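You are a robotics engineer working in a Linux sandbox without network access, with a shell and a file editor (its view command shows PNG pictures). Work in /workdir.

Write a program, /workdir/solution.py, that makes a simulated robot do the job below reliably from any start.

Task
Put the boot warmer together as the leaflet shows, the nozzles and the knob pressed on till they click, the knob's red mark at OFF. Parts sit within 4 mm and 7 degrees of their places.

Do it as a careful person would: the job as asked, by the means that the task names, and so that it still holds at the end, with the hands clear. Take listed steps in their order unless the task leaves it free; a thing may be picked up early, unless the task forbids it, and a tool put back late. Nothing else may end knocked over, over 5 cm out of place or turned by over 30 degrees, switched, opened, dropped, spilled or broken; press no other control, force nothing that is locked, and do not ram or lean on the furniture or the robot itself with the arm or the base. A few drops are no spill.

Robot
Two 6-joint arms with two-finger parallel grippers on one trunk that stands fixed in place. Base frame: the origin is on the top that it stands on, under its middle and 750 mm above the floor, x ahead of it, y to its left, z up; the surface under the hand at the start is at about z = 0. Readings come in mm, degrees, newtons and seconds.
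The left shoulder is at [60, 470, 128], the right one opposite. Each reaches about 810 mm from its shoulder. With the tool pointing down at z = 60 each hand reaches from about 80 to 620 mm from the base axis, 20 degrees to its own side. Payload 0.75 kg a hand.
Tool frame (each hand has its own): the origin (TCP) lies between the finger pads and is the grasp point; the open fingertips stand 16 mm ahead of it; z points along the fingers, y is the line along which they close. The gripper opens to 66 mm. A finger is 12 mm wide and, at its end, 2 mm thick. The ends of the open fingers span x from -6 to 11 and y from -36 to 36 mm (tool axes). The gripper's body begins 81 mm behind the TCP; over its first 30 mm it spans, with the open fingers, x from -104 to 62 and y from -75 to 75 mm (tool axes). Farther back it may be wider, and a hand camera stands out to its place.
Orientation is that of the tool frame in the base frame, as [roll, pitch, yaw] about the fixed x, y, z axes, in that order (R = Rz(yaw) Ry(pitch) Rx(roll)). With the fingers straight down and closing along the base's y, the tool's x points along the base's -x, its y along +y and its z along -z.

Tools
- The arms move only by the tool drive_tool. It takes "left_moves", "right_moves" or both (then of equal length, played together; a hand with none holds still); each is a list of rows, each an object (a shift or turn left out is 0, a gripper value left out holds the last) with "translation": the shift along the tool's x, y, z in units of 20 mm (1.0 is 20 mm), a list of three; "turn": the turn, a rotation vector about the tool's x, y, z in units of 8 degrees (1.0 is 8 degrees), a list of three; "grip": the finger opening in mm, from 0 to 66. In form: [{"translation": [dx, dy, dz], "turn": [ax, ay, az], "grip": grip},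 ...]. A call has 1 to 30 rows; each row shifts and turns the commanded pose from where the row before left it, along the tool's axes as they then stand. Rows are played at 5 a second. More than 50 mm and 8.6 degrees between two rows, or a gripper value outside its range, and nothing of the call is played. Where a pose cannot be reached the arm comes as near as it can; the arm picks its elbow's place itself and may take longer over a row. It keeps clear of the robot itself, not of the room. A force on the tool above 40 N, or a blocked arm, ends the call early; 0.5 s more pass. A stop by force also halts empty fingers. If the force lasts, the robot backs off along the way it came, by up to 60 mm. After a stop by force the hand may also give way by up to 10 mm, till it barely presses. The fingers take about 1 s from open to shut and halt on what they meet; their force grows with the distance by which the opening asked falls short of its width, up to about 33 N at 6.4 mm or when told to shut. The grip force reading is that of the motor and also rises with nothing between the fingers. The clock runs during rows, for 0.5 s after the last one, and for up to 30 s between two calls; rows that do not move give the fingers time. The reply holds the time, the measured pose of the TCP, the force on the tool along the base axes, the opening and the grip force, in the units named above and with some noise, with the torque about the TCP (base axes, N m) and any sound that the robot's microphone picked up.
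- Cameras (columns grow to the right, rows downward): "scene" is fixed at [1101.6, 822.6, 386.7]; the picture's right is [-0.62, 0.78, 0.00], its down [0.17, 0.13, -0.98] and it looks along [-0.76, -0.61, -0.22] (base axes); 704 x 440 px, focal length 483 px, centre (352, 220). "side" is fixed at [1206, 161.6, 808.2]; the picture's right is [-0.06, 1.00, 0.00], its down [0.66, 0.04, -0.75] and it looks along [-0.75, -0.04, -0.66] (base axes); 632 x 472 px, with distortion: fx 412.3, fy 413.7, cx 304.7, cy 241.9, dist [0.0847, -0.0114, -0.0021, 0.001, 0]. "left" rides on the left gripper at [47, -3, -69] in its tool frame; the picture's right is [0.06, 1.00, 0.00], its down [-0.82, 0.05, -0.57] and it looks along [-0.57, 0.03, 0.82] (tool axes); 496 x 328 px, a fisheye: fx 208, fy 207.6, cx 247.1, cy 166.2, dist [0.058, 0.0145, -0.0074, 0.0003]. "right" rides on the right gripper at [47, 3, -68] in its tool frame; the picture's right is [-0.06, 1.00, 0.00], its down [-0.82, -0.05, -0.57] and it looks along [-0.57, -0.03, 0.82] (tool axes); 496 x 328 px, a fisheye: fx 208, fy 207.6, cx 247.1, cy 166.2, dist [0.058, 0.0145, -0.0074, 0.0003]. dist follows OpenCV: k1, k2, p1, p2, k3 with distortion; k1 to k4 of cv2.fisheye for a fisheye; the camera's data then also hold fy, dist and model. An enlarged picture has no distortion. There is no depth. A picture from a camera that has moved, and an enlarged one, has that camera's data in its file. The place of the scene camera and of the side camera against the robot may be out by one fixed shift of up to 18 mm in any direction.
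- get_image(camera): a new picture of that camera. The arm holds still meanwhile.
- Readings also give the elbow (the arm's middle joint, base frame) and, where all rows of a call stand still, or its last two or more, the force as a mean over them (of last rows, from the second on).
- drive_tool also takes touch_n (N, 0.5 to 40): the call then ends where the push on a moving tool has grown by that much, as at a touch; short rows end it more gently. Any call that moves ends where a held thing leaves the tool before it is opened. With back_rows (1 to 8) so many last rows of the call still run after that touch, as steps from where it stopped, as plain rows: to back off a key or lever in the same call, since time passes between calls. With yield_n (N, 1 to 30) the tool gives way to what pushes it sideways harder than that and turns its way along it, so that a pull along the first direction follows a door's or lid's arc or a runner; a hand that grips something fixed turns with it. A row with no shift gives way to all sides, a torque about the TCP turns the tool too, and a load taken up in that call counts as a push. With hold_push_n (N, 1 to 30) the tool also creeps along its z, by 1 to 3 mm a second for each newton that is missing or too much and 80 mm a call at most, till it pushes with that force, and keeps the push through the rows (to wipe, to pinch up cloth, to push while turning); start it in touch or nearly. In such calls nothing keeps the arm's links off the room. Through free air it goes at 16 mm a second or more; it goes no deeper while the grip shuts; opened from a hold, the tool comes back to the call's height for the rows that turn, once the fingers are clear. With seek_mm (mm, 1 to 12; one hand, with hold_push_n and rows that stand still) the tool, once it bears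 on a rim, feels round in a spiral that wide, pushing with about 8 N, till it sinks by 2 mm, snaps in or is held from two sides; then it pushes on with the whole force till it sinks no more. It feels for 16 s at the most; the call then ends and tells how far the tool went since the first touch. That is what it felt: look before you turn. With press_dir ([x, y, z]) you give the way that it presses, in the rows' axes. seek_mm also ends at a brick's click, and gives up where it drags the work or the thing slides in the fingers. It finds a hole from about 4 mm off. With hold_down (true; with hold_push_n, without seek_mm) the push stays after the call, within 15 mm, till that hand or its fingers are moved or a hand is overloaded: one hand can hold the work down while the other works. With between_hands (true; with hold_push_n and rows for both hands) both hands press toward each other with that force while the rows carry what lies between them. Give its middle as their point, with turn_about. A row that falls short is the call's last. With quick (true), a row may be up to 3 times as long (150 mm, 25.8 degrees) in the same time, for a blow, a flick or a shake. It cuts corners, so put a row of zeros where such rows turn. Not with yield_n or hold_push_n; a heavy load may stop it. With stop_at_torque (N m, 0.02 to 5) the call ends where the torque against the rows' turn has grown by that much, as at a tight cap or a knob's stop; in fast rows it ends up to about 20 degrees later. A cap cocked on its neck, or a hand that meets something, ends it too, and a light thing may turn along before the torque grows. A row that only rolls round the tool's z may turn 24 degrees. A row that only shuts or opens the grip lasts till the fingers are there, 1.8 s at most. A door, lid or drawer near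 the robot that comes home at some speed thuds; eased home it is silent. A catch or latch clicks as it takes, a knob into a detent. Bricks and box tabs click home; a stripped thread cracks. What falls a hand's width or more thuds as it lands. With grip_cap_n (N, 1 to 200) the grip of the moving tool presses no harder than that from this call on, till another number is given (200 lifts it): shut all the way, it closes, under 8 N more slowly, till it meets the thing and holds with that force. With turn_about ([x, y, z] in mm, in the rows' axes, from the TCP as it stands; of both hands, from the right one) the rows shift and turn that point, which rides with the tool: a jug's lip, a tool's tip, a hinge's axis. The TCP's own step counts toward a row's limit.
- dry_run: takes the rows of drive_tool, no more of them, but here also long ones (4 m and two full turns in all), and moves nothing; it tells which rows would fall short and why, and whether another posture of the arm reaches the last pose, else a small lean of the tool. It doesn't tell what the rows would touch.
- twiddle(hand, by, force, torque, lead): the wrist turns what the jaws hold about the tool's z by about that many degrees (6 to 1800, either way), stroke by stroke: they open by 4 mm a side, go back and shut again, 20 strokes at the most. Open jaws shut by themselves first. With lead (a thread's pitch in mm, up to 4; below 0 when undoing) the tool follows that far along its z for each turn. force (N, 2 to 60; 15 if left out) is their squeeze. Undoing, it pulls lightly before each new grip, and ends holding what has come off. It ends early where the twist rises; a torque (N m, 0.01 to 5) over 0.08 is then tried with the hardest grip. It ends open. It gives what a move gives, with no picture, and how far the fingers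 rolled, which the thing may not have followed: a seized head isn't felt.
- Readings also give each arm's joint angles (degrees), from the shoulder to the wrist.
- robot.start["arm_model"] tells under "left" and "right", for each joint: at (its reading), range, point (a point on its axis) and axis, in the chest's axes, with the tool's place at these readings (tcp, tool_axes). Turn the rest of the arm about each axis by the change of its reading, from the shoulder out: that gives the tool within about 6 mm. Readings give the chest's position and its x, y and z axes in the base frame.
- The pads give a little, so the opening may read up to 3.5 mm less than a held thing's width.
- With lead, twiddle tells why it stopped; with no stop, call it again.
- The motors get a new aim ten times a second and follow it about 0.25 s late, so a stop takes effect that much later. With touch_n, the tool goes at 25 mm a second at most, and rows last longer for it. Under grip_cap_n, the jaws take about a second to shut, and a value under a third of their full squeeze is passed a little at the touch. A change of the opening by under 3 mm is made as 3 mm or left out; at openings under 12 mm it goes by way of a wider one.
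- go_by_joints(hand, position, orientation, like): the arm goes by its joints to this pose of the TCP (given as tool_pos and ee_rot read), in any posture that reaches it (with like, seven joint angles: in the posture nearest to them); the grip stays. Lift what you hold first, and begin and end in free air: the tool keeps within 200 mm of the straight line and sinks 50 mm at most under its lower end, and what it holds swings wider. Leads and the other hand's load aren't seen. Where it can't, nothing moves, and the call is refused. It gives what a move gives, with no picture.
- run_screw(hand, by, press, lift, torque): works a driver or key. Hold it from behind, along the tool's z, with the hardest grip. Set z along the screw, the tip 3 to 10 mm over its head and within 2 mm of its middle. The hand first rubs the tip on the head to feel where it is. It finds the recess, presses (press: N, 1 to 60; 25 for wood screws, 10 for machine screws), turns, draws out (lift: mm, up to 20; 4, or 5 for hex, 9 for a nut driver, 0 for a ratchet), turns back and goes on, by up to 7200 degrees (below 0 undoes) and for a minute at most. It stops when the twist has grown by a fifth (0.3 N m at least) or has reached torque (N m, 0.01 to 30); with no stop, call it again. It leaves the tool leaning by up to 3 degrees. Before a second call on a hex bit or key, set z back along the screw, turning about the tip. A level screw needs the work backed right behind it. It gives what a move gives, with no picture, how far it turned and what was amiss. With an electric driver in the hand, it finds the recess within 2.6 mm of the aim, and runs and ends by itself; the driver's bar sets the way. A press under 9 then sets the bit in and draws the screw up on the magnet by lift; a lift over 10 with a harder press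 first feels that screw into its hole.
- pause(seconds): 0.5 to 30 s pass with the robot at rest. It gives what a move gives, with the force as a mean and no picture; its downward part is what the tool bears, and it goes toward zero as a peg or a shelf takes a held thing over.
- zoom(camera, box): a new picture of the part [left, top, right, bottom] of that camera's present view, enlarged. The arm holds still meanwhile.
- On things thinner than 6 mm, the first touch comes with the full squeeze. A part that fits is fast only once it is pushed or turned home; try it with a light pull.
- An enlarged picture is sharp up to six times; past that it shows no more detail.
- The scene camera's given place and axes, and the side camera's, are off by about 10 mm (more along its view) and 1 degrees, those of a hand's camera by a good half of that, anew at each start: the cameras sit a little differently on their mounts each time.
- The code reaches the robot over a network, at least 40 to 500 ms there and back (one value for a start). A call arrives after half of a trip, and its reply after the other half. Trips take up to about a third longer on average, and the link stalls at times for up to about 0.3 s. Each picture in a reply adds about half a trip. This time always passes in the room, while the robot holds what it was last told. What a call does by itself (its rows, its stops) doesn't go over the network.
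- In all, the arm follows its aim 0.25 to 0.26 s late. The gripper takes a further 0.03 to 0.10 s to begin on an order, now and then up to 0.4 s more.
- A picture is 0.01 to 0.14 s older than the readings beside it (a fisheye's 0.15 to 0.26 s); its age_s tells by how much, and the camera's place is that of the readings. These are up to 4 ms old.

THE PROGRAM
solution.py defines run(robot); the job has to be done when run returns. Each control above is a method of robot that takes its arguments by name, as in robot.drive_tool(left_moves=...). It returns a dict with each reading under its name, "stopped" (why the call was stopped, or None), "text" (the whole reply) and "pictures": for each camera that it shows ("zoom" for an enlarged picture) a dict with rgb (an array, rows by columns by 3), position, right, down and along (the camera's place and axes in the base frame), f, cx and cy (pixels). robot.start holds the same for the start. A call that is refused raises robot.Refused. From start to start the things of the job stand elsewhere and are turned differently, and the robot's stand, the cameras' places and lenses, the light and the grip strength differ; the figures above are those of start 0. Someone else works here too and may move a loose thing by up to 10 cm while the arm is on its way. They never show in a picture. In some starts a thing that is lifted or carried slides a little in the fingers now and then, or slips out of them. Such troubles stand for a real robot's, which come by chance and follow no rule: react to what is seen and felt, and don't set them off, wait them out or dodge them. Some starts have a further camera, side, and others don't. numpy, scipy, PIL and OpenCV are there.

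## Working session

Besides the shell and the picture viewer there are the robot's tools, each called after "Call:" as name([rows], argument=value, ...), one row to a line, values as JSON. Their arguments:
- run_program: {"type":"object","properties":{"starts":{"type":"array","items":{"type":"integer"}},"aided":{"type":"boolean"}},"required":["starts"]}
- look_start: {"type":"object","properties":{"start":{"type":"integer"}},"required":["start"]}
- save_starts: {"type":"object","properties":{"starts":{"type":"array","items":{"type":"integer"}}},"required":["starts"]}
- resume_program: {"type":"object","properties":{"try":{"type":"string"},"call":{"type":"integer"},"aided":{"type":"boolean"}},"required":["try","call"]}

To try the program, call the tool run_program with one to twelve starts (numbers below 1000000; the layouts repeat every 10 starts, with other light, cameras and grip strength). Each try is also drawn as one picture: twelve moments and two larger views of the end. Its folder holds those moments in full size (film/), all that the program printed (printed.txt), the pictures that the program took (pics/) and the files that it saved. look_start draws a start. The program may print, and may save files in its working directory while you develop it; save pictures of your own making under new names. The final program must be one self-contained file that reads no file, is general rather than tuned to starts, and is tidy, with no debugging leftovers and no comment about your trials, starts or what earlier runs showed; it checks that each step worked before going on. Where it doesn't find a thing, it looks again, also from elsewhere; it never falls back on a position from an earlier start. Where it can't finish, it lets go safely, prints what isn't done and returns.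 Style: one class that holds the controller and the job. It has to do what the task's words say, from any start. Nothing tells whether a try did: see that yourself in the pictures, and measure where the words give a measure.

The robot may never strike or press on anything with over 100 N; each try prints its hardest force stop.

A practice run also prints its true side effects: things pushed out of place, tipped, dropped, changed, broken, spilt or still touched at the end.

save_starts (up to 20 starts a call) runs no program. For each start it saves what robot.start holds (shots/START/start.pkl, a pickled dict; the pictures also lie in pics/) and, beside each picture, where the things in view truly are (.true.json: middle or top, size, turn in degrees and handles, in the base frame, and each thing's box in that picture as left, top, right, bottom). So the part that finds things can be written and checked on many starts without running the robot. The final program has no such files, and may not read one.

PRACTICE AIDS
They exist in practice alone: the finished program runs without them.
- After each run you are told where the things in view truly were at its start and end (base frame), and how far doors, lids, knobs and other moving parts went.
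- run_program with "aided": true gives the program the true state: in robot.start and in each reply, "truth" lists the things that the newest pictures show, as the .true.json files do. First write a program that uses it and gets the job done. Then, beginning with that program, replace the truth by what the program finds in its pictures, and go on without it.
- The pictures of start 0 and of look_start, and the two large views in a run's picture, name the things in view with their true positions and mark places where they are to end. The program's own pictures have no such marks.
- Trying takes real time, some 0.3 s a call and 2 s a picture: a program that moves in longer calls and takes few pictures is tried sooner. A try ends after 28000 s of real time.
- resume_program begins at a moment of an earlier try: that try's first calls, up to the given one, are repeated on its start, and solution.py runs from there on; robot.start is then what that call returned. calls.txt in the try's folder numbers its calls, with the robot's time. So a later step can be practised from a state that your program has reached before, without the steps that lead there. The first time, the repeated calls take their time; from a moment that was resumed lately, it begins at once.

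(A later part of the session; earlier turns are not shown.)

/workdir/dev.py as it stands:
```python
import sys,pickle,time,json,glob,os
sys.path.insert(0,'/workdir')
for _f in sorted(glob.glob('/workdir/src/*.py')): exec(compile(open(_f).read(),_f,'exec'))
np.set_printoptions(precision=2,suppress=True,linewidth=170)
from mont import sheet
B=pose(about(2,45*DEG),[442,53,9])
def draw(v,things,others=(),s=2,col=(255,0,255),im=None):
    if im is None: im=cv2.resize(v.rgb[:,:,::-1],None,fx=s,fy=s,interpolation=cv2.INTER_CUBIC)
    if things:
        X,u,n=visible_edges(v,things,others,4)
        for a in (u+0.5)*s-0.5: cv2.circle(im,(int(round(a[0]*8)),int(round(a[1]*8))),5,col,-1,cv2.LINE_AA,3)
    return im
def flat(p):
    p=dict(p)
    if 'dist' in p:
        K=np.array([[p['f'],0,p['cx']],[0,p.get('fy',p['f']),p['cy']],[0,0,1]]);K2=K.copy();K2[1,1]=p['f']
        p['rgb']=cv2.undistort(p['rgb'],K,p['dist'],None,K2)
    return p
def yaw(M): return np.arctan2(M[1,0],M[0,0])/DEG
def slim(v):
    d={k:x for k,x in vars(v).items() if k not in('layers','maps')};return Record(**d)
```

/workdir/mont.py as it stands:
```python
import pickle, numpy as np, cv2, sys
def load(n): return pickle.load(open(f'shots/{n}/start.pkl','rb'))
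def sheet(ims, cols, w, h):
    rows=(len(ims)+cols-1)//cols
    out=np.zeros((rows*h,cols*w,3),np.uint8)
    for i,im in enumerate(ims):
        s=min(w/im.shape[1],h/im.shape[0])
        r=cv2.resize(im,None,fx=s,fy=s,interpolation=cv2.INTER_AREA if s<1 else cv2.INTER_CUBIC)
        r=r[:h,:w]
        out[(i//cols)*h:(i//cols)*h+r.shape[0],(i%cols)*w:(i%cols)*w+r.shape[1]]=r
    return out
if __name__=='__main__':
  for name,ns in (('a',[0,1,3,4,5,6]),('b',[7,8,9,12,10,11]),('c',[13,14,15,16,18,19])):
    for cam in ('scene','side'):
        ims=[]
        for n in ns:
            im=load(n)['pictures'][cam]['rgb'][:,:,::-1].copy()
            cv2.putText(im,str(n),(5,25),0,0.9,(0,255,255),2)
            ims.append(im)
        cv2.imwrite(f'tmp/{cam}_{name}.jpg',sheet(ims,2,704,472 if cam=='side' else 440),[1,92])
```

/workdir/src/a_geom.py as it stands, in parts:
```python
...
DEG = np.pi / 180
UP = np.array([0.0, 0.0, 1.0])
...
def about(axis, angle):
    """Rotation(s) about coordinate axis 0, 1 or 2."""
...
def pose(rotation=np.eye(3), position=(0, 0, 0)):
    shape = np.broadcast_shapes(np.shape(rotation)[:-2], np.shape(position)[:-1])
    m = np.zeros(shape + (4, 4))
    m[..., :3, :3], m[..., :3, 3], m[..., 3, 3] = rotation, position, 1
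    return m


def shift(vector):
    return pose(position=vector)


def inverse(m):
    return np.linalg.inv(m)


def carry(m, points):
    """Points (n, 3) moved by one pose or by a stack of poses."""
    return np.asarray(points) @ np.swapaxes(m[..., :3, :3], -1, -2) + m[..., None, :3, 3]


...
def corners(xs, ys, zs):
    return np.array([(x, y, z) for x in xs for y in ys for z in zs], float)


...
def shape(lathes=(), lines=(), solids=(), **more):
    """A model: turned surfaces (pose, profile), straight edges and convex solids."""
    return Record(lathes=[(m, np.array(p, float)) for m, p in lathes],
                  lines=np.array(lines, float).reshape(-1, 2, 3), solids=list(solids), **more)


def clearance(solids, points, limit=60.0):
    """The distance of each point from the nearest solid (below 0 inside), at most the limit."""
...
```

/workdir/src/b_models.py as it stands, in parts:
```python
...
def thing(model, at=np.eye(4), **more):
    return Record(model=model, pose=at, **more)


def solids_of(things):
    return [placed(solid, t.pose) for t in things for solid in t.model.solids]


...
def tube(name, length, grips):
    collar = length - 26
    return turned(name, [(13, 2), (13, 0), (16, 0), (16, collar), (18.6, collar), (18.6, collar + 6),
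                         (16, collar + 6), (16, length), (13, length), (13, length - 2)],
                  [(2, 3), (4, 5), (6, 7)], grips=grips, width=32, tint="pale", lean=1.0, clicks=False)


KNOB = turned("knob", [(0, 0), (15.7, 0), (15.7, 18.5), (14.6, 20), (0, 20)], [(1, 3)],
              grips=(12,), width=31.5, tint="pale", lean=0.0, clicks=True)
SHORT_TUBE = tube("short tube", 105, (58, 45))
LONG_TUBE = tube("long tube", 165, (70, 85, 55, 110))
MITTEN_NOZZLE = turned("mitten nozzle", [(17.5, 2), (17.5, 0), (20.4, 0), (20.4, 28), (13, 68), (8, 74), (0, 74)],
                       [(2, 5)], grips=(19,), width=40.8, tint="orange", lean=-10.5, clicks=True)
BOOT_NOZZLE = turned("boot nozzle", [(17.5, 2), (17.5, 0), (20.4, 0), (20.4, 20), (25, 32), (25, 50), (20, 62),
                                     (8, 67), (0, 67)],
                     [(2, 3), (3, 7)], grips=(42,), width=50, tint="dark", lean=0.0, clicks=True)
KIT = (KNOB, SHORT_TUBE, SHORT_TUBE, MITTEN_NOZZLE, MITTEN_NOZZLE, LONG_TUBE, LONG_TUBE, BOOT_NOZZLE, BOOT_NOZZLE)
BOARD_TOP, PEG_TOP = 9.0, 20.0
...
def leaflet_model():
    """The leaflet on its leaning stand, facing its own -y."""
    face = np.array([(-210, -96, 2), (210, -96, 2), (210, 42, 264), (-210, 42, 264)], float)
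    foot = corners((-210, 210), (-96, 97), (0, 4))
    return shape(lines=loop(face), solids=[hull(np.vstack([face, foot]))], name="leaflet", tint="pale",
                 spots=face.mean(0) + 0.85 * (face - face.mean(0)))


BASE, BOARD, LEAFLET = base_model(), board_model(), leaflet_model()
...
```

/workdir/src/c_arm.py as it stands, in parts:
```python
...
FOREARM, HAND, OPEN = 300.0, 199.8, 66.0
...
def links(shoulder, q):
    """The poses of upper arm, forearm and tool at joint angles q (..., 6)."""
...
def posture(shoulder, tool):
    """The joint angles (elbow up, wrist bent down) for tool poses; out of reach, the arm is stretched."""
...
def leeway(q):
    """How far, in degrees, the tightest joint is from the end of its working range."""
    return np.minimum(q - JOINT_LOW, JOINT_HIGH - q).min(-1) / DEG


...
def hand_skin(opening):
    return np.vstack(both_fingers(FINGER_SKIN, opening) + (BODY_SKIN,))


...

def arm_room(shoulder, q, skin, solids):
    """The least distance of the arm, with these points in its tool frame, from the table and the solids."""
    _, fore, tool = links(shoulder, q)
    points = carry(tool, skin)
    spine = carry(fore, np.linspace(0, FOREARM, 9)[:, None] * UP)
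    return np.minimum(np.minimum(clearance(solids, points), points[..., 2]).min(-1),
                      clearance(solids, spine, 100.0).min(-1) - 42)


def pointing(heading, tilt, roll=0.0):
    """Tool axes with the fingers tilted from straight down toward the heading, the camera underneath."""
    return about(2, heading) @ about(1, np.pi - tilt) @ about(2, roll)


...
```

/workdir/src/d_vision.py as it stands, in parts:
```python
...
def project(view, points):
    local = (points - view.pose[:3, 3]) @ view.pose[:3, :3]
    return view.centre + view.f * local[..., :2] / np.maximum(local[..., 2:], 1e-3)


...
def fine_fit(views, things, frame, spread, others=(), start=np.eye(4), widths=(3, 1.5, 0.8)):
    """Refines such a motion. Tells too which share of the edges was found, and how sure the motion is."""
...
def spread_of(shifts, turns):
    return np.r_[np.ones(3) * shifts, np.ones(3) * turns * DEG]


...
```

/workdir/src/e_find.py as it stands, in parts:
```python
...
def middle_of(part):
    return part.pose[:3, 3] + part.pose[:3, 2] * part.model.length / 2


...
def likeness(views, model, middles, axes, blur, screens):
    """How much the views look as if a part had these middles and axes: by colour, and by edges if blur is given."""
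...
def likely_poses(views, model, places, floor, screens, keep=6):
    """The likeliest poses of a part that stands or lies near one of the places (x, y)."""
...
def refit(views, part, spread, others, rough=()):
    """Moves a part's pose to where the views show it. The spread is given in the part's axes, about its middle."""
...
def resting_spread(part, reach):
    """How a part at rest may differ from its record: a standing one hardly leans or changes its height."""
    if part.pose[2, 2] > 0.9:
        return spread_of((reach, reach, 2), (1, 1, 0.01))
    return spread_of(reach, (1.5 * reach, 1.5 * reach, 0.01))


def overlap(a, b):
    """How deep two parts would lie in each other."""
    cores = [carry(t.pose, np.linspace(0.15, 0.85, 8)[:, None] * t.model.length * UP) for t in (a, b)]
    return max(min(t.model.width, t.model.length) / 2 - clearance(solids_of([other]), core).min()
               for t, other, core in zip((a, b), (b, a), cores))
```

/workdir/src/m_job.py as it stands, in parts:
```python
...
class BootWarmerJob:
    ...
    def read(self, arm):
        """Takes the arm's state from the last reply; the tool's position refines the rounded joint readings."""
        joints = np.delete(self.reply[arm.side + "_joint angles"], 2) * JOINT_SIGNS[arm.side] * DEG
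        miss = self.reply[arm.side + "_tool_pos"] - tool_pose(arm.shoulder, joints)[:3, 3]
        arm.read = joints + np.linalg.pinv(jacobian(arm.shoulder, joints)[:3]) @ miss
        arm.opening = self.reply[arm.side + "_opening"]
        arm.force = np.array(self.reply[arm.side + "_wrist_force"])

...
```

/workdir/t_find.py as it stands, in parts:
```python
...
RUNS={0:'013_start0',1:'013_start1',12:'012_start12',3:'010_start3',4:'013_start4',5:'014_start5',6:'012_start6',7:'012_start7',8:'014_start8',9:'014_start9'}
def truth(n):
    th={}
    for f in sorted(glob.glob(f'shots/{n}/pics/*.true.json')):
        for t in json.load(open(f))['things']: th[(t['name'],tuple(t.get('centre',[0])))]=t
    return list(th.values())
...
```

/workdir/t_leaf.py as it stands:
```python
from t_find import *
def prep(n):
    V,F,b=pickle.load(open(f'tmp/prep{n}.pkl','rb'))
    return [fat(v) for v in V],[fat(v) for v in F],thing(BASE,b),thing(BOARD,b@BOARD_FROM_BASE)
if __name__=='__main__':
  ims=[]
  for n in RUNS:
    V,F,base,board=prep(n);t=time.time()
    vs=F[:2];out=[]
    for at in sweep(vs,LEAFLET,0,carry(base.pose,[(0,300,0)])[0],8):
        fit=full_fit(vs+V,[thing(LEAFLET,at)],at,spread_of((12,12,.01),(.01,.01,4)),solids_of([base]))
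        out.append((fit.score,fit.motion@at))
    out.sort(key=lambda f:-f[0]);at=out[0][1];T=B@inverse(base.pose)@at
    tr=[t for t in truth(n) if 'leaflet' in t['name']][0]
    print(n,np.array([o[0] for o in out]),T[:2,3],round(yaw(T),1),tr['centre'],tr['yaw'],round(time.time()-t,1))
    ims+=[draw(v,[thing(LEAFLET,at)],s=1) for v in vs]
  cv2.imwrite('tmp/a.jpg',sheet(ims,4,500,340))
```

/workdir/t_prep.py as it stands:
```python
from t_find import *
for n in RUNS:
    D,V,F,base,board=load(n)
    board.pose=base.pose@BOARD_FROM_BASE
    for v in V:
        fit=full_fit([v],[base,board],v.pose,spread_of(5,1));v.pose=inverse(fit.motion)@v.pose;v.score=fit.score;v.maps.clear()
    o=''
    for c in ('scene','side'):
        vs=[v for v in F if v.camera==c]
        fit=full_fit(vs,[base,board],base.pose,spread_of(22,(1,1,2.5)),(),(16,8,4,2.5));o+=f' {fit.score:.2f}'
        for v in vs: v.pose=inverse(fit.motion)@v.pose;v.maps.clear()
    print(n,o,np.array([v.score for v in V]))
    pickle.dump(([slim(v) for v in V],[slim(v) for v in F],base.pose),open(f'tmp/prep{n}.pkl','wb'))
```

View /workdir/tmp/a.jpg

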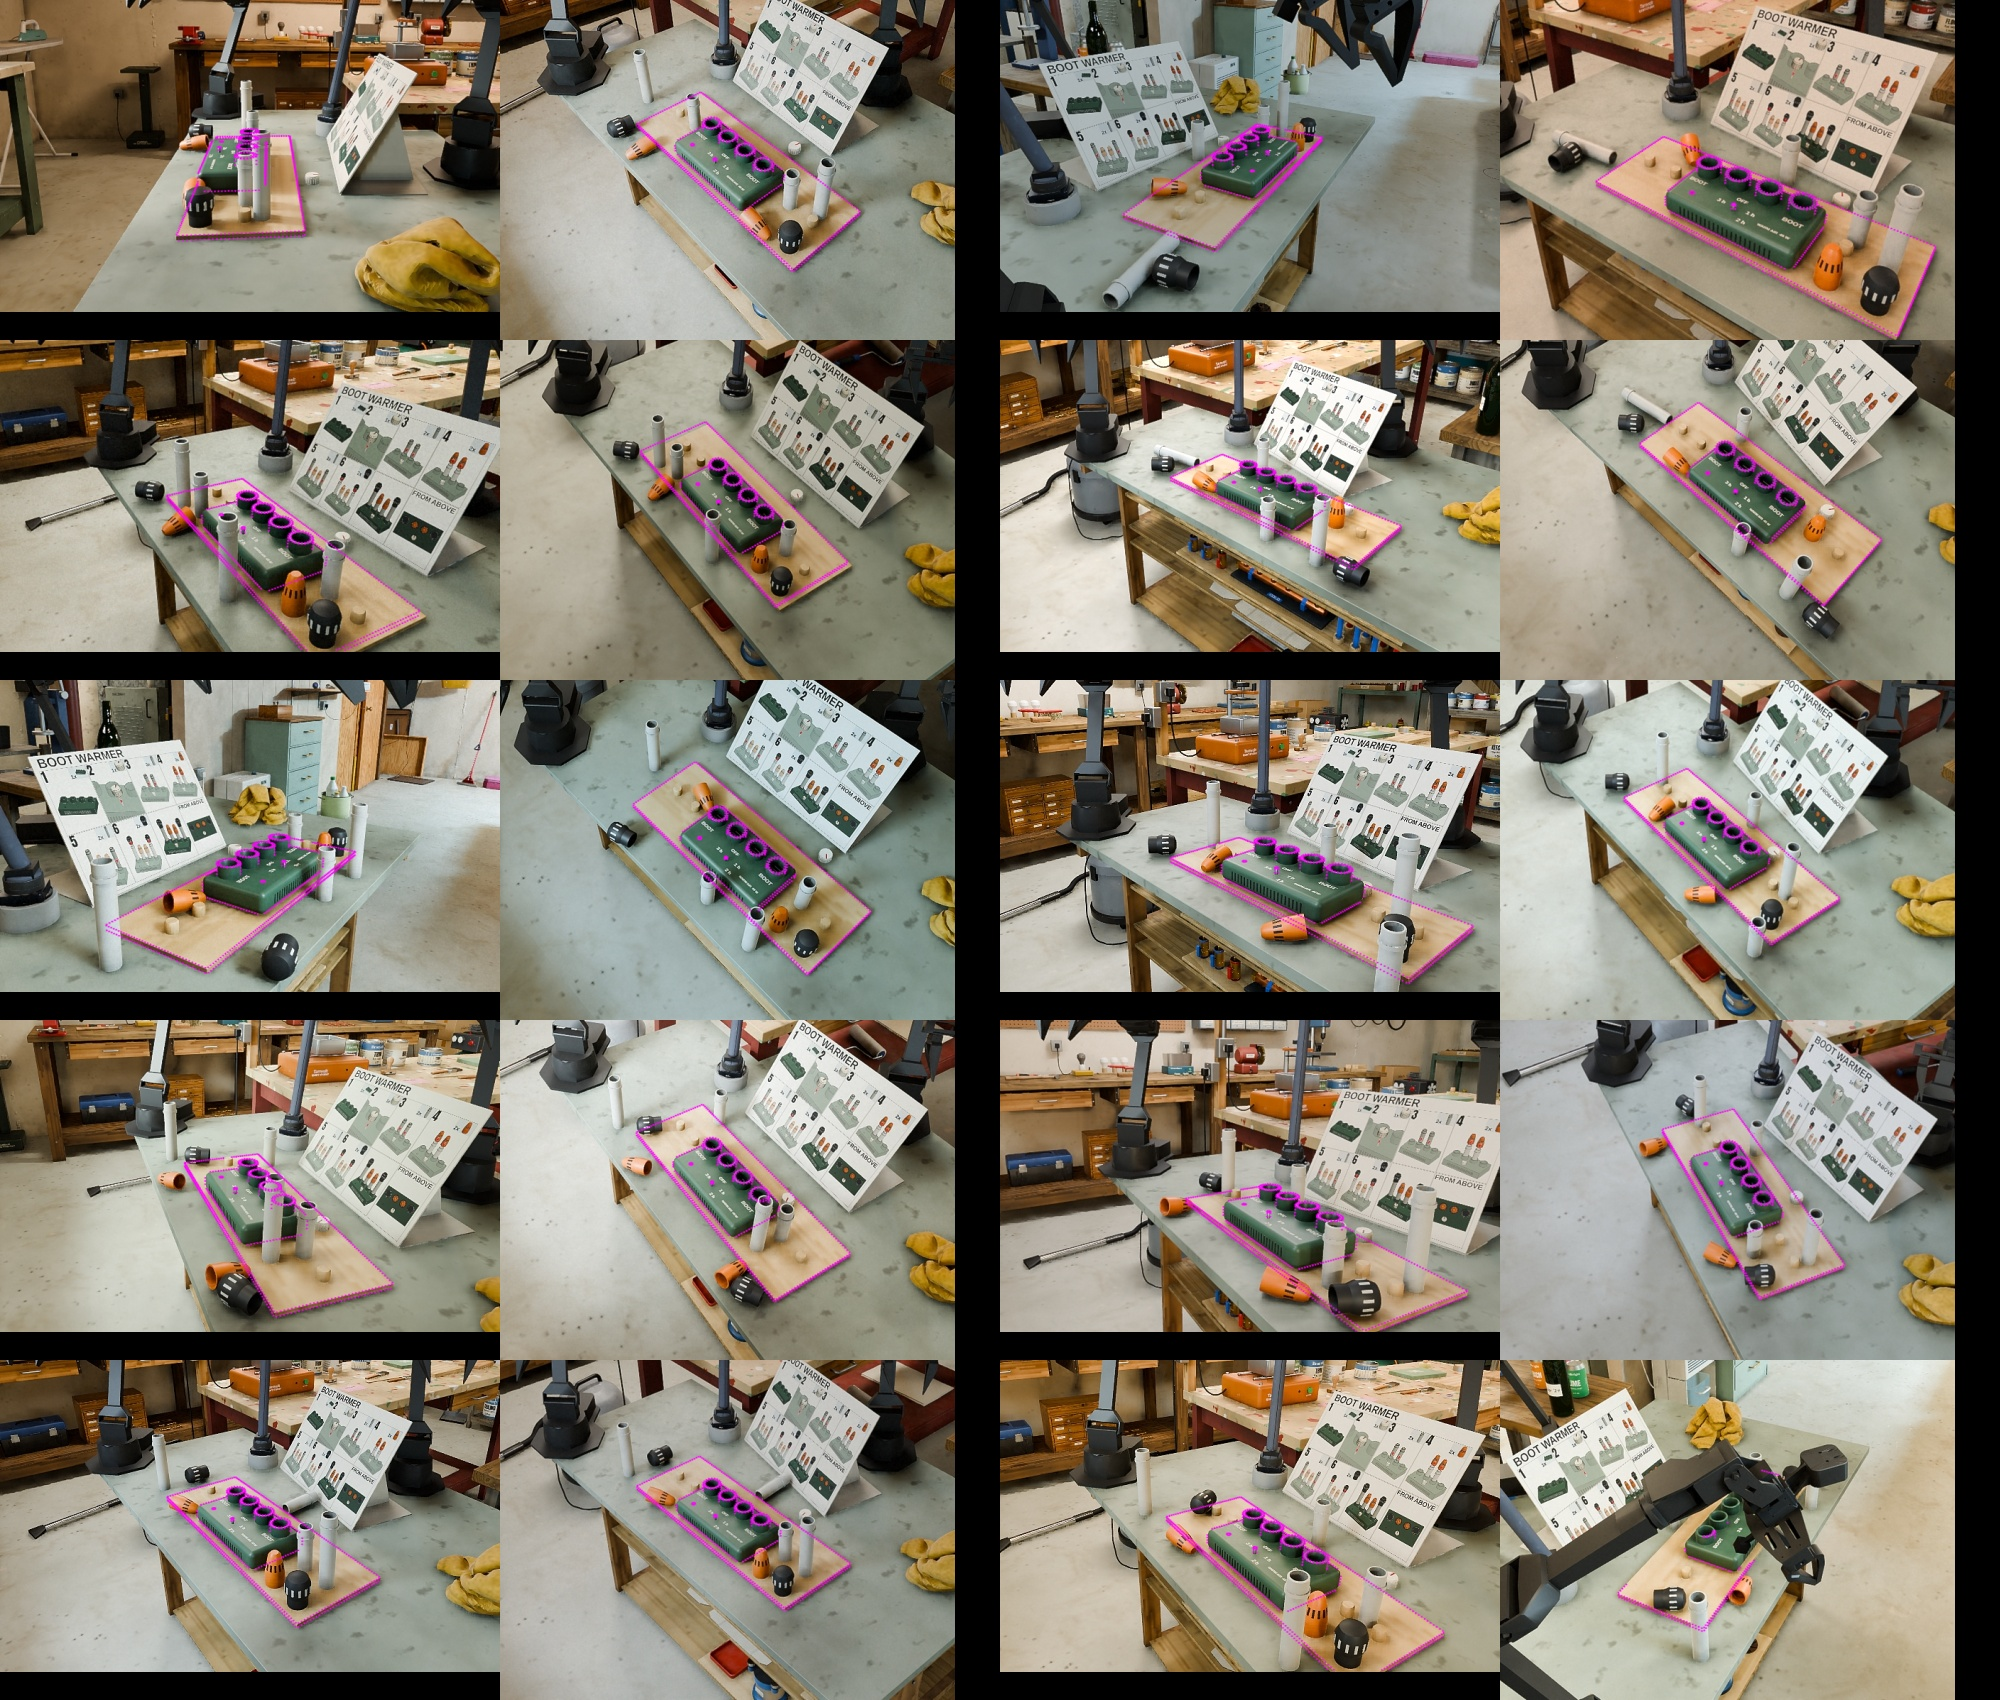

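```bash
cd /workdir; cat >> dev.py <<'E'
def slim(v):
    d={k:x for k,x in vars(v).items() if k not in('layers','maps')};return Record(**d)
E
sed -i '/x_log/d' t_prep.py; python3 t_prep.py && python3 t_leaf.py
```

```text
0  0.46 0.77 [0.68 0.71 0.59 0.7  0.67 0.71 0.74 0.78 0.77 0.78 0.78 0.82 0.77]
1  0.70 0.63 [0.8  0.81 0.74 0.79 0.82 0.77 0.78 0.84 0.82 0.81 0.84 0.82 0.86]
12  0.65 0.72 [0.79 0.76 0.54 0.78 0.75 0.78 0.74 0.77 0.74 0.75 0.82 0.69 0.81]
3  0.69 0.74 [0.83 0.82 0.77 0.83 0.78 0.79 0.76 0.75 0.76 0.68 0.77 0.73 0.78]
4  0.69 0.77 [0.85 0.82 0.8  0.77 0.85 0.8  0.84 0.8  0.8  0.81 0.83 0.85 0.83]
5  0.69 0.70 [0.79 0.72 0.66 0.74 0.76 0.74 0.66 0.75 0.69 0.72 0.67 0.67 0.64]
6  0.63 0.73 [0.75 0.73 0.72 0.78 0.61 0.76 0.64 0.82 0.75 0.78 0.86 0.74 0.84]
7  0.63 0.69 [0.81 0.79 0.75 0.76 0.82 0.81 0.8  0.78 0.8  0.79 0.77 0.8  0.81]
8  0.75 0.74 [0.71 0.73 0.66 0.74 0.64 0.74 0.69 0.83 0.8  0.78 0.85 0.77 0.84]
9  0.67 0.72 [0.82 0.79 0.74 0.74 0.82 0.78 0.78 0.85 0.8  0.8  0.85 0.85 0.73]
0 [0.59 0.35 0.19 0.17] [155.55 242.19] 41.7 [156.0, 241.0, 133.0] 42.0 4.1
1 [0.6  0.52 0.38 0.21] [190.17 266.79] 36.9 [191.0, 264.0, 133.0] 37.0 4.4
12 [0.61 0.51 0.4  0.38] [221.44 287.65] 47.7 [222.0, 285.0, 133.0] 48.0 4.3
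3 [0.63 0.42 0.22 0.19] [177.33 236.35] 29.8 [177.0, 235.0, 133.0] 30.0 4.6
4 [0.62 0.41 0.37 0.26] [183.96 241.17] 45.2 [184.0, 241.0, 133.0] 45.0 4.4
5 [0.55 0.45 0.4  0.34] [184.16 271.47] 36.0 [185.0, 269.0, 133.0] 36.0 4.1
6 [0.59 0.45 0.27 0.22] [216.72 280.7 ] 44.8 [216.0, 279.0, 133.0] 45.0 4.5
7 [0.58 0.51 0.5  0.21] [203.23 270.91] 55.4 [204.0, 270.0, 133.0] 55.0 4.4
8 [0.63 0.3  0.26 0.17] [149.2  263.32] 34.5 [150.0, 260.0, 133.0] 35.0 4.2
9 [0.6  0.48 0.21 0.19] [142.48 258.88] 43.5 [144.0, 257.0, 133.0] 43.0 4.8
```

```bash
cd /workdir; cat > t_x.py <<'E'
from t_leaf import *
data=[]
for n in RUNS:
    V,F,base,board=prep(n)
    tr=[t for t in truth(n) if 'leaflet' in t['name']][0]
    at=base.pose@inverse(B)@pose(about(2,tr['yaw']*DEG),tr['centre'][:2]+[0])
    vs=F[:2]+V
    fit=fine_fit(vs,[thing(LEAFLET,at)],at,spread_of((3,3,.01),(.01,.01,1)),solids_of([base]));at=fit.motion@at
    data.append((vs,at,base))
face=LEAFLET.lines
for k,l in enumerate(face):
    res=[]
    for vs,at,base in data:
        m=shape(lines=[l]);fr=at@shift(l.mean(0))
        fit=fine_fit(vs,[thing(m,at)],fr,spread_of(4,.5),solids_of([base]),widths=(3,2,1.5,.8))
        res.append(np.r_[(carry(inverse(at)@fit.motion@at,l)-l).ravel(),fit.score])
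    print(l.ravel(),np.median(res,0),np.std(res,0))
vs,at,base=data[5]
im=draw(vs[1],[thing(LEAFLET,at)],s=2);p=project(vs[1],carry(at,[(0,0,130)]))[0]*2
cv2.imwrite('tmp/a.jpg',im[:600,600:])
E
python3 t_x.py
```

```text
[-210.   42.  264. -210.  -96.    2.] [ 0.83  1.66 -0.89 -1.5  -0.56  0.31  0.75] [2.16 2.23 1.18 2.55 1.27 0.67 0.12]
[-210.  -96.    2.  210.  -96.    2.] [ 0.   -1.47  2.84 -0.   -1.49  2.74  0.84] [0.   0.86 0.8  0.   0.83 1.18 0.04]
[210. -96.   2. 210.  42. 264.] [ 0.26 -0.02  0.05  1.26  4.53 -2.42  0.79] [0.57 0.68 0.36 1.23 2.01 1.08 0.08]
[ 210.   42.  264. -210.   42.  264.] [-0.02 10.5   4.84 -0.02  9.72  4.44  0.91] [0.01 3.31 0.85 0.01 3.97 1.72 0.15]
```

View /workdir/tmp/a.jpg

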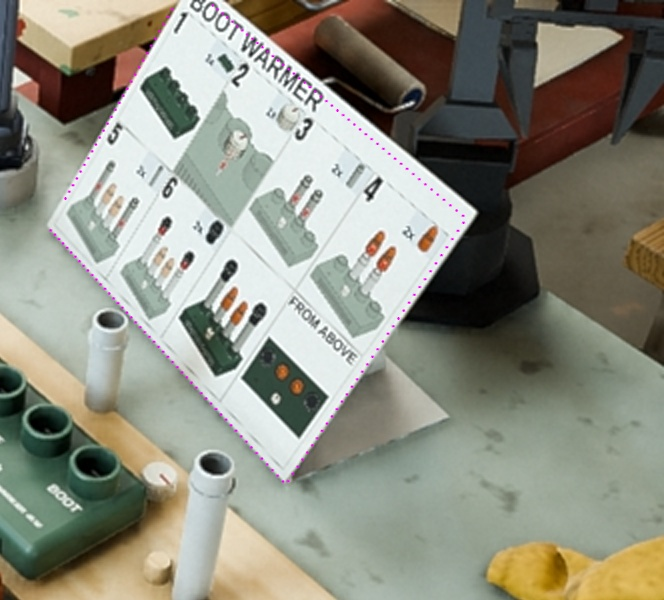

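```bash
cd /workdir; sed -i 's/face = np.array(\[(-210, -96, 2), (210, -96, 2), (210, 42, 264), (-210, 42, 264)\], float)/face = np.array([(-210, -96, 4), (210, -96, 4), (210, 55, 265), (-210, 55, 265)], float)/' src/b_models.py; python3 t_x.py; python3 t_leaf.py
cat > t_parts.py <<'E'
from t_leaf import *
def setup(n):
    V,F,base,board=prep(n)
    tr=[t for t in truth(n) if 'leaflet' in t['name']][0]
    leaf=thing(LEAFLET,base.pose@inverse(B)@pose(about(2,tr['yaw']*DEG),tr['centre'][:2]+[0]))
    return V,F,base,board,leaf
NAMES={'knob':'timer knob','short tube':'short air tube','long tube':'long air tube'}
def match(n,base,part):
    T=B@inverse(base.pose)@part.pose;c=T[:3,3]+T[:3,2]*part.model.length/2
    d=min((np.linalg.norm(c-t['centre']),t['tilt']) for t in truth(n) if t['name']==NAMES.get(part.model.name,part.model.name))
    return d[0],d[1],np.arccos(T[2,2])/DEG
if __name__=='__main__':
  for n in (RUNS if len(sys.argv)<2 else map(int,sys.argv[1:])):
    V,F,base,board,leaf=setup(n);views=V+F[2:]
    screens=solids_of([base,leaf])
    floor=lambda xy: BOARD_TOP*(clearance(solids_of([board]),np.c_[xy,np.full(len(xy),4.)])<0)
    places=carry(base.pose,corners(np.arange(-520,450,10),np.arange(-170,300,10),(15,)))
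    places=places[clearance(screens,places)>10][:,:2]
    print('==',n)
    for model in (MITTEN_NOZZLE,BOOT_NOZZLE,LONG_TUBE,SHORT_TUBE,KNOB):
        t=time.time();P=likely_poses(views,model,places,floor,screens);t1=time.time()-t;o=''
        for at in P:
            p=thing(model,at);fit=refit(views,p,resting_spread(p,4),screens);p.pose=fit.pose
            lk=likeness(views,model,middle_of(p)[None],p.pose[None,:3,2],2.5,screens)[0]
            m=match(n,base,p);o+=f' | {fit.score:.2f} {lk:.2f} d{m[0]:.0f} t{m[2]:.0f}'
        print(model.name[:6],f'{t1:.0f}+{time.time()-t-t1:.0f}s',o)
E
python3 t_parts.py 6 3
```

```text
[-210.   55.  265. -210.  -96.    4.] [-1.59 -1.26  0.73 -0.98 -0.66  0.38  0.88] [0.91 0.9  0.52 0.58 0.82 0.47 0.1 ]
[-210.  -96.    4.  210.  -96.    4.] [ 0.   -0.17  0.85  0.   -0.44  0.7   0.85] [0.   0.23 0.52 0.   0.27 0.55 0.04]
[210. -96.   4. 210.  55. 265.] [ 0.6   0.03 -0.02  0.63  0.24 -0.14  0.92] [1.2  1.98 1.15 1.69 1.36 0.78 0.09]
[ 210.   55.  265. -210.   55.  265.] [-0.01  0.13  2.77 -0.   -0.1   2.63  0.93] [0.   1.99 0.93 0.   1.71 1.67 0.09]
0 [0.63 0.47 0.29 0.15] [156.12 240.77] 41.6 [156.0, 241.0, 133.0] 42.0 3.9
1 [0.63 0.52 0.38 0.2 ] [190.75 264.78] 36.8 [191.0, 264.0, 133.0] 37.0 4.2
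12 [0.67 0.5  0.46 0.41] [221.37 285.18] 47.8 [222.0, 285.0, 133.0] 48.0 4.5
3 [0.82 0.46 0.21 0.19] [177.79 235.26] 29.9 [177.0, 235.0, 133.0] 30.0 4.4
4 [0.73 0.34 0.3  0.22] [184.29 240.98] 45.0 [184.0, 241.0, 133.0] 45.0 4.4
5 [0.68 0.46 0.44 0.44] [184.88 269.39] 36.1 [185.0, 269.0, 133.0] 36.0 4.2
6 [0.7  0.5  0.3  0.24] [216.17 279.39] 44.7 [216.0, 279.0, 133.0] 45.0 4.2
7 [0.65 0.51 0.49 0.47] [204.21 270.14] 55.4 [204.0, 270.0, 133.0] 55.0 4.2
8 [0.68 0.34 0.33 0.26] [149.92 260.87] 34.7 [150.0, 260.0, 133.0] 35.0 3.8
9 [0.67 0.46 0.39 0.17] [143.81 257.51] 43.4 [144.0, 257.0, 133.0] 43.0 4.1
== 6
mitten 6+1s  | 0.64 0.70 d1 t100 | 0.72 0.69 d1 t100 | 0.25 0.39 d4 t101 | 0.37 0.41 d8 t97 | 0.34 0.41 d7 t99 | 0.24 0.37 d10 t101
boot n 3+1s  | 0.78 0.58 d1 t90 | 0.61 0.48 d1 t90 | 0.50 0.47 d5 t97 | 0.25 0.37 d19 t0 | 0.27 0.36 d23 t96 | 0.35 0.39 d4 t92
long t 9+1s  | 0.58 0.59 d1 t0 | 0.60 0.53 d2 t0 | 0.32 0.40 d63 t0 | 0.40 0.39 d278 t0 | 0.22 0.39 d168 t88 | 0.26 0.35 d106 t89
short  9+1s  | 0.67 0.67 d0 t0 | 0.66 0.58 d1 t0 | 0.29 0.42 d298 t80 | 0.28 0.40 d229 t80 | 0.22 0.37 d249 t86 | 0.39 0.42 d217 t87
knob 1+0s  | 0.70 0.77 d1 t0 | 0.37 0.48 d325 t0 | 0.39 0.46 d106 t0 | 0.35 0.40 d514 t0 | 0.37 0.37 d651 t0 | 0.34 0.37 d591 t0
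== 3
mitten 6+0s  | 0.79 0.87 d0 t0 | 0.74 0.69 d1 t100 | 0.37 0.41 d12 t100 | 0.31 0.39 d4 t101 | 0.32 0.39 d24 t0 | 0.28 0.37 d28 t93
boot n 3+1s  | 0.84 0.62 d1 t90 | 0.73 0.50 d1 t90 | 0.51 0.43 d5 t92 | 0.49 0.41 d5 t91 | 0.53 0.46 d1 t85 | 0.43 0.41 d4 t90
long t 9+1s  | 0.73 0.62 d1 t89 | 0.61 0.60 d1 t0 | 0.56 0.60 d1 t91 | 0.48 0.57 d25 t92 | 0.43 0.52 d25 t88 | 0.48 0.49 d19 t89
short  9+1s  | 0.64 0.62 d1 t0 | 0.66 0.57 d1 t0 | 0.46 0.55 d256 t91 | 0.49 0.56 d256 t89 | 0.44 0.49 d288 t91 | 0.45 0.49 d288 t89
knob 1+0s  | 0.71 0.74 d0 t0 | 0.36 0.46 d297 t0 | 0.30 0.41 d610 t0 | 0.35 0.39 d223 t0 | 0.22 0.38 d508 t1 | 0.16 0.36 d538 t0
```

```bash
cd /workdir; sed -i 's/face = np.array(\[(-210, -96, 4), (210, -96, 4), (210, 55, 265), (-210, 55, 265)\], float)/face = np.array([(-211, -96, 4.5), (211, -96, 4.5), (211, 55, 267), (-211, 55, 267)])/' src/b_models.py; (python3 t_parts.py 0 1 12 4 > tmp/o1 &  python3 t_parts.py 5 7 8 9 > tmp/o2; wait); cat tmp/o1 tmp/o2 | cut -c1-100
```

```text
== 0
mitten 9+1s  | 0.61 0.59 d1 t101 | 0.61 0.50 d1 t99 | 0.35 0.37 d8 t95 | 0.31 0.36 d4 t100 | 0.30 0.
boot n 5+1s  | 0.55 0.60 d1 t0 | 0.61 0.48 d1 t89 | 0.48 0.44 d4 t95 | 0.39 0.43 d231 t90 | 0.42 0.3
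long t 12+1s  | 0.46 0.51 d1 t1 | 0.45 0.47 d2 t1 | 0.41 0.00 d277 t91 | 0.25 0.39 d265 t90 | 0.32 0
short  10+1s  | 0.53 0.60 d0 t0 | 0.58 0.57 d0 t0 | 0.33 0.39 d202 t1 | 0.28 0.37 d257 t90 | 0.24 0.
knob 1+0s  | 0.50 0.69 d1 t1 | 0.39 0.41 d653 t0 | 0.35 0.39 d189 t0 | 0.34 0.37 d277 t0 | 0.15 0.39
== 1
mitten 6+0s  | 0.77 0.81 d1 t0 | 0.79 0.68 d1 t100 | 0.41 0.48 d6 t102 | 0.26 0.38 d7 t99 | 0.33 0.3
boot n 4+0s  | 0.74 0.67 d1 t0 | 0.78 0.56 d1 t90 | 0.44 0.43 d11 t84 | 0.49 0.40 d4 t92 | 0.39 0.38
long t 9+0s  | 0.73 0.62 d1 t89 | 0.63 0.58 d1 t0 | 0.55 0.55 d1 t91 | 0.48 0.54 d23 t91 | 0.47 0.50
short  9+0s  | 0.69 0.64 d1 t0 | 0.69 0.62 d1 t0 | 0.53 0.51 d423 t88 | 0.49 0.50 d423 t92 | 0.38 0.
knob 1+0s  | 0.70 0.75 d1 t0 | 0.42 0.49 d178 t0 | 0.41 0.47 d118 t1 | 0.27 0.45 d607 t1 | 0.41 0.43
== 12
mitten 6+0s  | 0.79 0.84 d1 t0 | 0.66 0.66 d0 t105 | 0.34 0.43 d7 t97 | 0.30 0.40 d18 t0 | 0.32 0.39
boot n 3+0s  | 0.76 0.64 d1 t0 | 0.75 0.54 d1 t90 | 0.53 0.41 d400 t90 | 0.53 0.34 d412 t91 | 0.47 0
long t 9+1s  | 0.64 0.60 d1 t0 | 0.62 0.51 d1 t0 | 0.40 0.40 d178 t0 | 0.27 0.40 d300 t90 | 0.23 0.4
short  9+1s  | 0.69 0.72 d0 t0 | 0.72 0.59 d1 t0 | 0.40 0.41 d65 t0 | 0.23 0.35 d164 t88 | 0.22 0.37
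knob 1+0s  | 0.72 0.74 d1 t0 | 0.38 0.44 d187 t0 | 0.20 0.38 d57 t0 | 0.16 0.36 d437 t0 | 0.19 0.37 
== 4
mitten 6+0s  | 0.80 0.78 d1 t0 | 0.80 0.72 d1 t100 | 0.43 0.50 d6 t93 | 0.33 0.42 d8 t103 | 0.37 0.5
boot n 3+1s  | 0.79 0.65 d1 t0 | 0.66 0.61 d2 t91 | 0.51 0.49 d4 t89 | 0.37 0.38 d4 t89 | 0.25 0.39 
long t 8+1s  | 0.69 0.57 d1 t0 | 0.67 0.58 d1 t0 | 0.27 0.40 d230 t90 | 0.23 0.38 d102 t88 | 0.24 0.
short  8+1s  | 0.75 0.66 d0 t0 | 0.71 0.60 d1 t0 | 0.41 0.44 d423 t1 | 0.40 0.44 d145 t0 | 0.31 0.37
knob 1+0s  | 0.67 0.67 d1 t0 | 0.39 0.45 d513 t0 | 0.45 0.40 d148 t0 | 0.29 0.36 d615 t0 | 0.27 0.38
== 5
mitten 9+1s  | 0.64 0.68 d1 t100 | 0.72 0.64 d1 t100 | 0.35 0.43 d8 t103 | 0.30 0.36 d28 t0 | 0.31 0
boot n 5+1s  | 0.69 0.76 d1 t0 | 0.83 0.71 d1 t90 | 0.47 0.47 d5 t93 | 0.43 0.44 d11 t89 | 0.50 0.53
long t 12+1s  | 0.59 0.61 d1 t0 | 0.64 0.60 d1 t0 | 0.40 0.39 d247 t0 | 0.22 0.33 d288 t90 | 0.31 0.
short  9+1s  | 0.63 0.58 d1 t0 | 0.55 0.56 d1 t0 | 0.33 0.43 d177 t0 | 0.34 0.41 d295 t1 | 0.39 0.39
knob 1+0s  | 0.72 0.72 d1 t0 | 0.35 0.45 d399 t0 | 0.31 0.44 d129 t0 | 0.37 0.40 d120 t0 | 0.23 0.37
== 7
mitten 6+0s  | 0.76 0.83 d1 t100 | 0.73 0.72 d2 t101 | 0.76 0.83 d1 t100 | 0.39 0.50 d10 t99 | 0.43 
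boot n 4+1s  | 0.71 0.59 d0 t89 | 0.71 0.50 d1 t90 | 0.46 0.43 d4 t91 | 0.38 0.38 d244 t87 | 0.39 0.
long t 10+1s  | 0.66 0.62 d1 t0 | 0.60 0.59 d0 t0 | 0.20 0.36 d217 t86 | 0.21 0.37 d119 t90 | 0.38 0
short  10+1s  | 0.60 0.63 d1 t0 | 0.70 0.60 d1 t0 | 0.39 0.44 d188 t0 | 0.36 0.41 d128 t1 | 0.28 0.3
knob 1+0s  | 0.74 0.76 d0 t0 | 0.40 0.48 d185 t0 | 0.37 0.46 d194 t0 | 0.37 0.44 d374 t0 | 0.37 0.40
== 8
mitten 6+0s  | 0.73 0.85 d1 t0 | 0.81 0.70 d1 t100 | 0.38 0.46 d7 t98 | 0.28 0.41 d23 t0 | 0.34 0.43
boot n 3+1s  | 0.88 0.72 d1 t90 | 0.70 0.69 d1 t1 | 0.51 0.54 d5 t91 | 0.46 0.53 d3 t87 | 0.82 0.72 
long t 9+1s  | 0.59 0.55 d1 t0 | 0.62 0.55 d1 t0 | 0.70 0.45 d357 t88 | 0.47 0.44 d357 t92 | 0.38 0.
short  9+1s  | 0.66 0.67 d0 t0 | 0.68 0.60 d1 t88 | 0.48 0.55 d1 t92 | 0.32 0.45 d70 t0 | 0.38 0.40 
knob 1+0s  | 0.55 0.67 d1 t0 | 0.35 0.44 d170 t0 | 0.33 0.45 d213 t0 | 0.27 0.32 d243 t0 | 0.39 0.41
== 9
mitten 6+1s  | 0.76 0.82 d1 t0 | 0.77 0.68 d1 t100 | 0.44 0.49 d5 t99 | 0.30 0.40 d7 t102 | 0.37 0.4
boot n 3+1s  | 0.81 0.71 d1 t90 | 0.81 0.70 d1 t0 | 0.49 0.52 d5 t91 | 0.43 0.47 d3 t88 | 0.55 0.49 
long t 9+1s  | 0.53 0.53 d2 t0 | 0.59 0.52 d1 t0 | 0.26 0.40 d377 t90 | 0.26 0.42 d321 t89 | 0.45 0.
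short  8+1s  | 0.63 0.66 d1 t0 | 0.68 0.53 d1 t0 | 0.25 0.38 d126 t88 | 0.23 0.30 d253 t91 | 0.26 0.
knob 1+0s  | 0.63 0.74 d0 t0 | 0.32 0.48 d144 t1 | 0.41 0.46 d182 t0 | 0.27 0.33 d231 t0 | 0.36 0.39
```

```bash
cd /workdir
python3 - <<'E'
p='src/b_models.py';s=open(p).read()
s=s.replace('''[(2, 3), (4, 5), (6, 7)], grips=grips, width=32, tint="pale", lean=1.0, clicks=False)''','''[(2, 3), (4, 5), (6, 7)], width=32, tint="pale", lean=1.0, clicks=False,
                  grips=grips, backs=(0, 6), tilt=45)''')
s=s.replace('''grips=(12,), width=31.5, tint="pale", lean=0.0, clicks=True)''','''width=31.5, tint="pale", lean=0.0, clicks=True, grips=(11,), backs=(11, 13), tilt=25)''')
s=s.replace('''[(2, 5)], grips=(19,), width=40.8, tint="orange", lean=-10.5, clicks=True)''','''[(2, 5)], width=40.8, tint="orange", lean=-10.5, clicks=True,
                       grips=(18,), backs=(3, 7), tilt=45)''')
s=s.replace('''[(2, 3), (3, 7)], grips=(42,), width=50, tint="dark", lean=0.0, clicks=True)''','''[(2, 3), (3, 7)], width=50, tint="dark", lean=0.0, clicks=True,
                     grips=(42,), backs=(0, 6), tilt=45)''')
s=s.replace('tube("short tube", 105, (58, 45))','tube("short tube", 105, (58,))').replace('(70, 85, 55, 110)','(75, 58, 110)')
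open(p,'w').write(s)
E
cat > src/f_plan.py <<'E'


# ---------------------------------------------------------------- choosing how to hold a part

AZIMUTHS = pose(about(2, np.arange(36) * 10 * DEG))
STANDOFF, LIFT = 55.0, 40.0


def spread_for(model):
    """The opening with which the hand comes up to a part."""
    return min(OPEN, model.width + 20)


def grasps_of(model):
    """The tool's poses in a part's frame, all from one azimuth, and how much each is liked."""
    grasps, merits = [], []
    for rank, height in enumerate(model.grips):
        for deep, back in enumerate(model.backs):
            for tilt in range(5, 100, 10) if model is KNOB else range(25, 110, 10):
                for flipped in (0, 1):
                    axes = pointing(0.0, tilt * DEG, flipped * np.pi)
                    grasps.append(pose(axes, height * UP - back * axes[:, 2]))
                    merits.append(-abs(tilt - model.tilt) / 25 - 0.4 * rank - 0.4 * deep - 2.5 * flipped)
    return np.array(grasps), np.array(merits)


def ease(shoulder, tools, opening, scene):
    """How easily the open hand gets into and out of each tool pose: near 0 at best, -inf where it can't.

    The scene's floor may be all but touched, its soft solids may be nudged, its hard ones need room."""
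    stages = np.stack([tools, tools @ shift(-STANDOFF / 2 * UP), tools @ shift(-STANDOFF * UP),
                       shift(LIFT * UP) @ tools], -3)
    q = posture(shoulder, stages)
    skin, free = hand_skin(opening), leeway(q).min(-1)
    out = np.full(free.shape, -np.inf)
    fit = (free > 2) & (np.ptp(q, axis=-2).max(-1) < 50 * DEG)
    fit[fit] = carry(tools[fit], skin)[..., 2].min(-1) > 0.5
    if fit.any():
        points, q = carry(stages[fit], skin), q[fit]
        floor = np.minimum(clearance(scene.floor, points[:, 0], 15.0), points[:, 0, :, 2]).min(-1)
        soft = clearance(scene.soft, points, 20.0).min((-1, -2))
        hard = arm_room(shoulder, q, skin, scene.hard, 35.0, False).min(-1)
        merit = -3 * np.exp(-free[fit] / 8) - 1.5 * np.exp(-floor / 2.5) - np.exp(-soft / 6) - \
            4 * np.exp(-hard / 7) - abs(q[:, 0, 3::2]).sum(1) / 5
        out[fit] = np.where((floor > 0.5) & (soft > -9) & (hard > 1.5), merit, -np.inf)
    return out
E
python3 - <<'E'
p='/workdir/src/c_arm.py';s=open(p).read()
a=s.index('def arm_room');b=s.index('def pointing')
s=s[:a]+'''def arm_room(shoulder, q, skin, solids, limit=60.0, table=True):
    """The least distance of the arm, with these points in its tool frame, from the solids and the table."""
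    _, fore, tool = links(shoulder, q)
    points = carry(tool, skin)
    spine = carry(fore, np.linspace(0, FOREARM, 9)[:, None] * UP)
    room = np.minimum(clearance(solids, points, limit).min(-1), clearance(solids, spine, limit + 42).min(-1) - 42)
    return np.minimum(room, points[..., 2].min(-1)) if table else room


'''+s[b:]
open(p,'w').write(s)
E
cat > t_sel.py <<'E'
from t_parts import *
def select(views,base,board,leaf,wanted,known=()):
    screens=solids_of([base,leaf,*known])
    floor=lambda xy: BOARD_TOP*(clearance(solids_of([board]),np.c_[xy,np.full(len(xy),4.)])<0)
    places=carry(base.pose,corners(np.arange(-520,450,10),np.arange(-170,300,10),(15,)))
    places=places[clearance(screens,places)>10][:,:2]
    C=[]
    for model in {m.name:m for m in wanted}.values():
        for at in likely_poses(views,model,places,floor,screens):
            p=thing(model,at);fit=refit(views,p,resting_spread(p,4),screens);p.pose=fit.pose
            p.merit=fit.score+likeness(views,model,middle_of(p)[None],p.pose[None,:3,2],2.5,screens)[0]
            if clearance(screens,carry(p.pose,model.skin)).min()>-6: C.append(p)
    wanted=list(wanted);out=[]
    for p in sorted(C,key=lambda p:-p.merit):
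        if any(m is p.model for m in wanted) and all(overlap(p,o)<8 for o in out):
            out.append(p);wanted.pop([m is p.model for m in wanted].index(True))
    return out
if __name__=='__main__':
  for n in map(int,sys.argv[1:]):
    V,F,base,board,leaf=setup(n);P=select(V+F[2:],base,board,leaf,KIT)
    print(n,[(p.model.name[:5],round(p.merit,2),round(match(n,base,p)[0])) for p in P])
    T=B@inverse(base.pose)
    pickle.dump(([(p.model.name,T@p.pose) for p in P],T@leaf.pose),open(f'tmp/parts{n}.pkl','wb'))
E
(python3 t_sel.py 0 1 12 4 3 > tmp/o1 &  python3 t_sel.py 5 7 8 9 6 > tmp/o2; wait); cat tmp/o1 tmp/o2 | sed 's/np.float64//g'
```

```text
0 [('mitte', (1.2), 1), ('knob', (1.19), 1), ('boot ', (1.15), 1), ('short', (1.15), 0), ('short', (1.13), 0), ('mitte', (1.11), 1), ('boot ', (1.09), 1), ('long ', (0.98), 1), ('long ', (0.92), 2)]
1 [('mitte', (1.58), 1), ('mitte', (1.48), 1), ('knob', (1.45), 1), ('boot ', (1.41), 1), ('long ', (1.35), 1), ('boot ', (1.34), 1), ('short', (1.34), 1), ('short', (1.31), 1), ('long ', (1.22), 1)]
12 [('mitte', (1.63), 1), ('knob', (1.45), 1), ('short', (1.41), 0), ('boot ', (1.4), 1), ('short', (1.31), 1), ('mitte', (1.31), 0), ('boot ', (1.29), 1), ('long ', (1.24), 1), ('long ', (1.13), 1)]
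4 [('mitte', (1.58), 1), ('mitte', (1.52), 1), ('boot ', (1.44), 1), ('short', (1.42), 0), ('knob', (1.34), 1), ('short', (1.31), 1), ('boot ', (1.27), 2), ('long ', (1.26), 1), ('long ', (1.25), 1)]
3 [('mitte', (1.67), 0), ('boot ', (1.46), 1), ('knob', (1.45), 0), ('mitte', (1.43), 1), ('long ', (1.36), 1), ('short', (1.25), 1), ('boot ', (1.23), 1), ('short', (1.23), 1), ('long ', (1.21), 1)]
5 [('boot ', (1.54), 1), ('boot ', (1.45), 1), ('knob', (1.44), 1), ('mitte', (1.36), 1), ('mitte', (1.31), 1), ('long ', (1.24), 1), ('short', (1.21), 1), ('long ', (1.2), 1), ('short', (1.11), 1)]
7 [('mitte', (1.59), 1), ('knob', (1.5), 0), ('mitte', (1.45), 2), ('boot ', (1.3), 0), ('short', (1.3), 1), ('long ', (1.28), 1), ('short', (1.23), 1), ('boot ', (1.21), 1), ('long ', (1.19), 0)]
8 [('boot ', (1.61), 1), ('mitte', (1.58), 1), ('mitte', (1.51), 1), ('boot ', (1.39), 1), ('short', (1.33), 0), ('short', (1.29), 1), ('knob', (1.22), 1), ('long ', (1.17), 1), ('long ', (1.14), 1)]
9 [('mitte', (1.57), 1), ('boot ', (1.52), 1), ('boot ', (1.51), 1), ('mitte', (1.45), 1), ('knob', (1.36), 0), ('short', (1.29), 1), ('short', (1.2), 1), ('long ', (1.11), 1), ('long ', (1.06), 2)]
6 [('knob', (1.47), 1), ('mitte', (1.41), 1), ('boot ', (1.36), 1), ('mitte', (1.34), 1), ('short', (1.34), 0), ('short', (1.24), 1), ('long ', (1.17), 1), ('long ', (1.13), 2), ('boot ', (0.62), 19)]
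```

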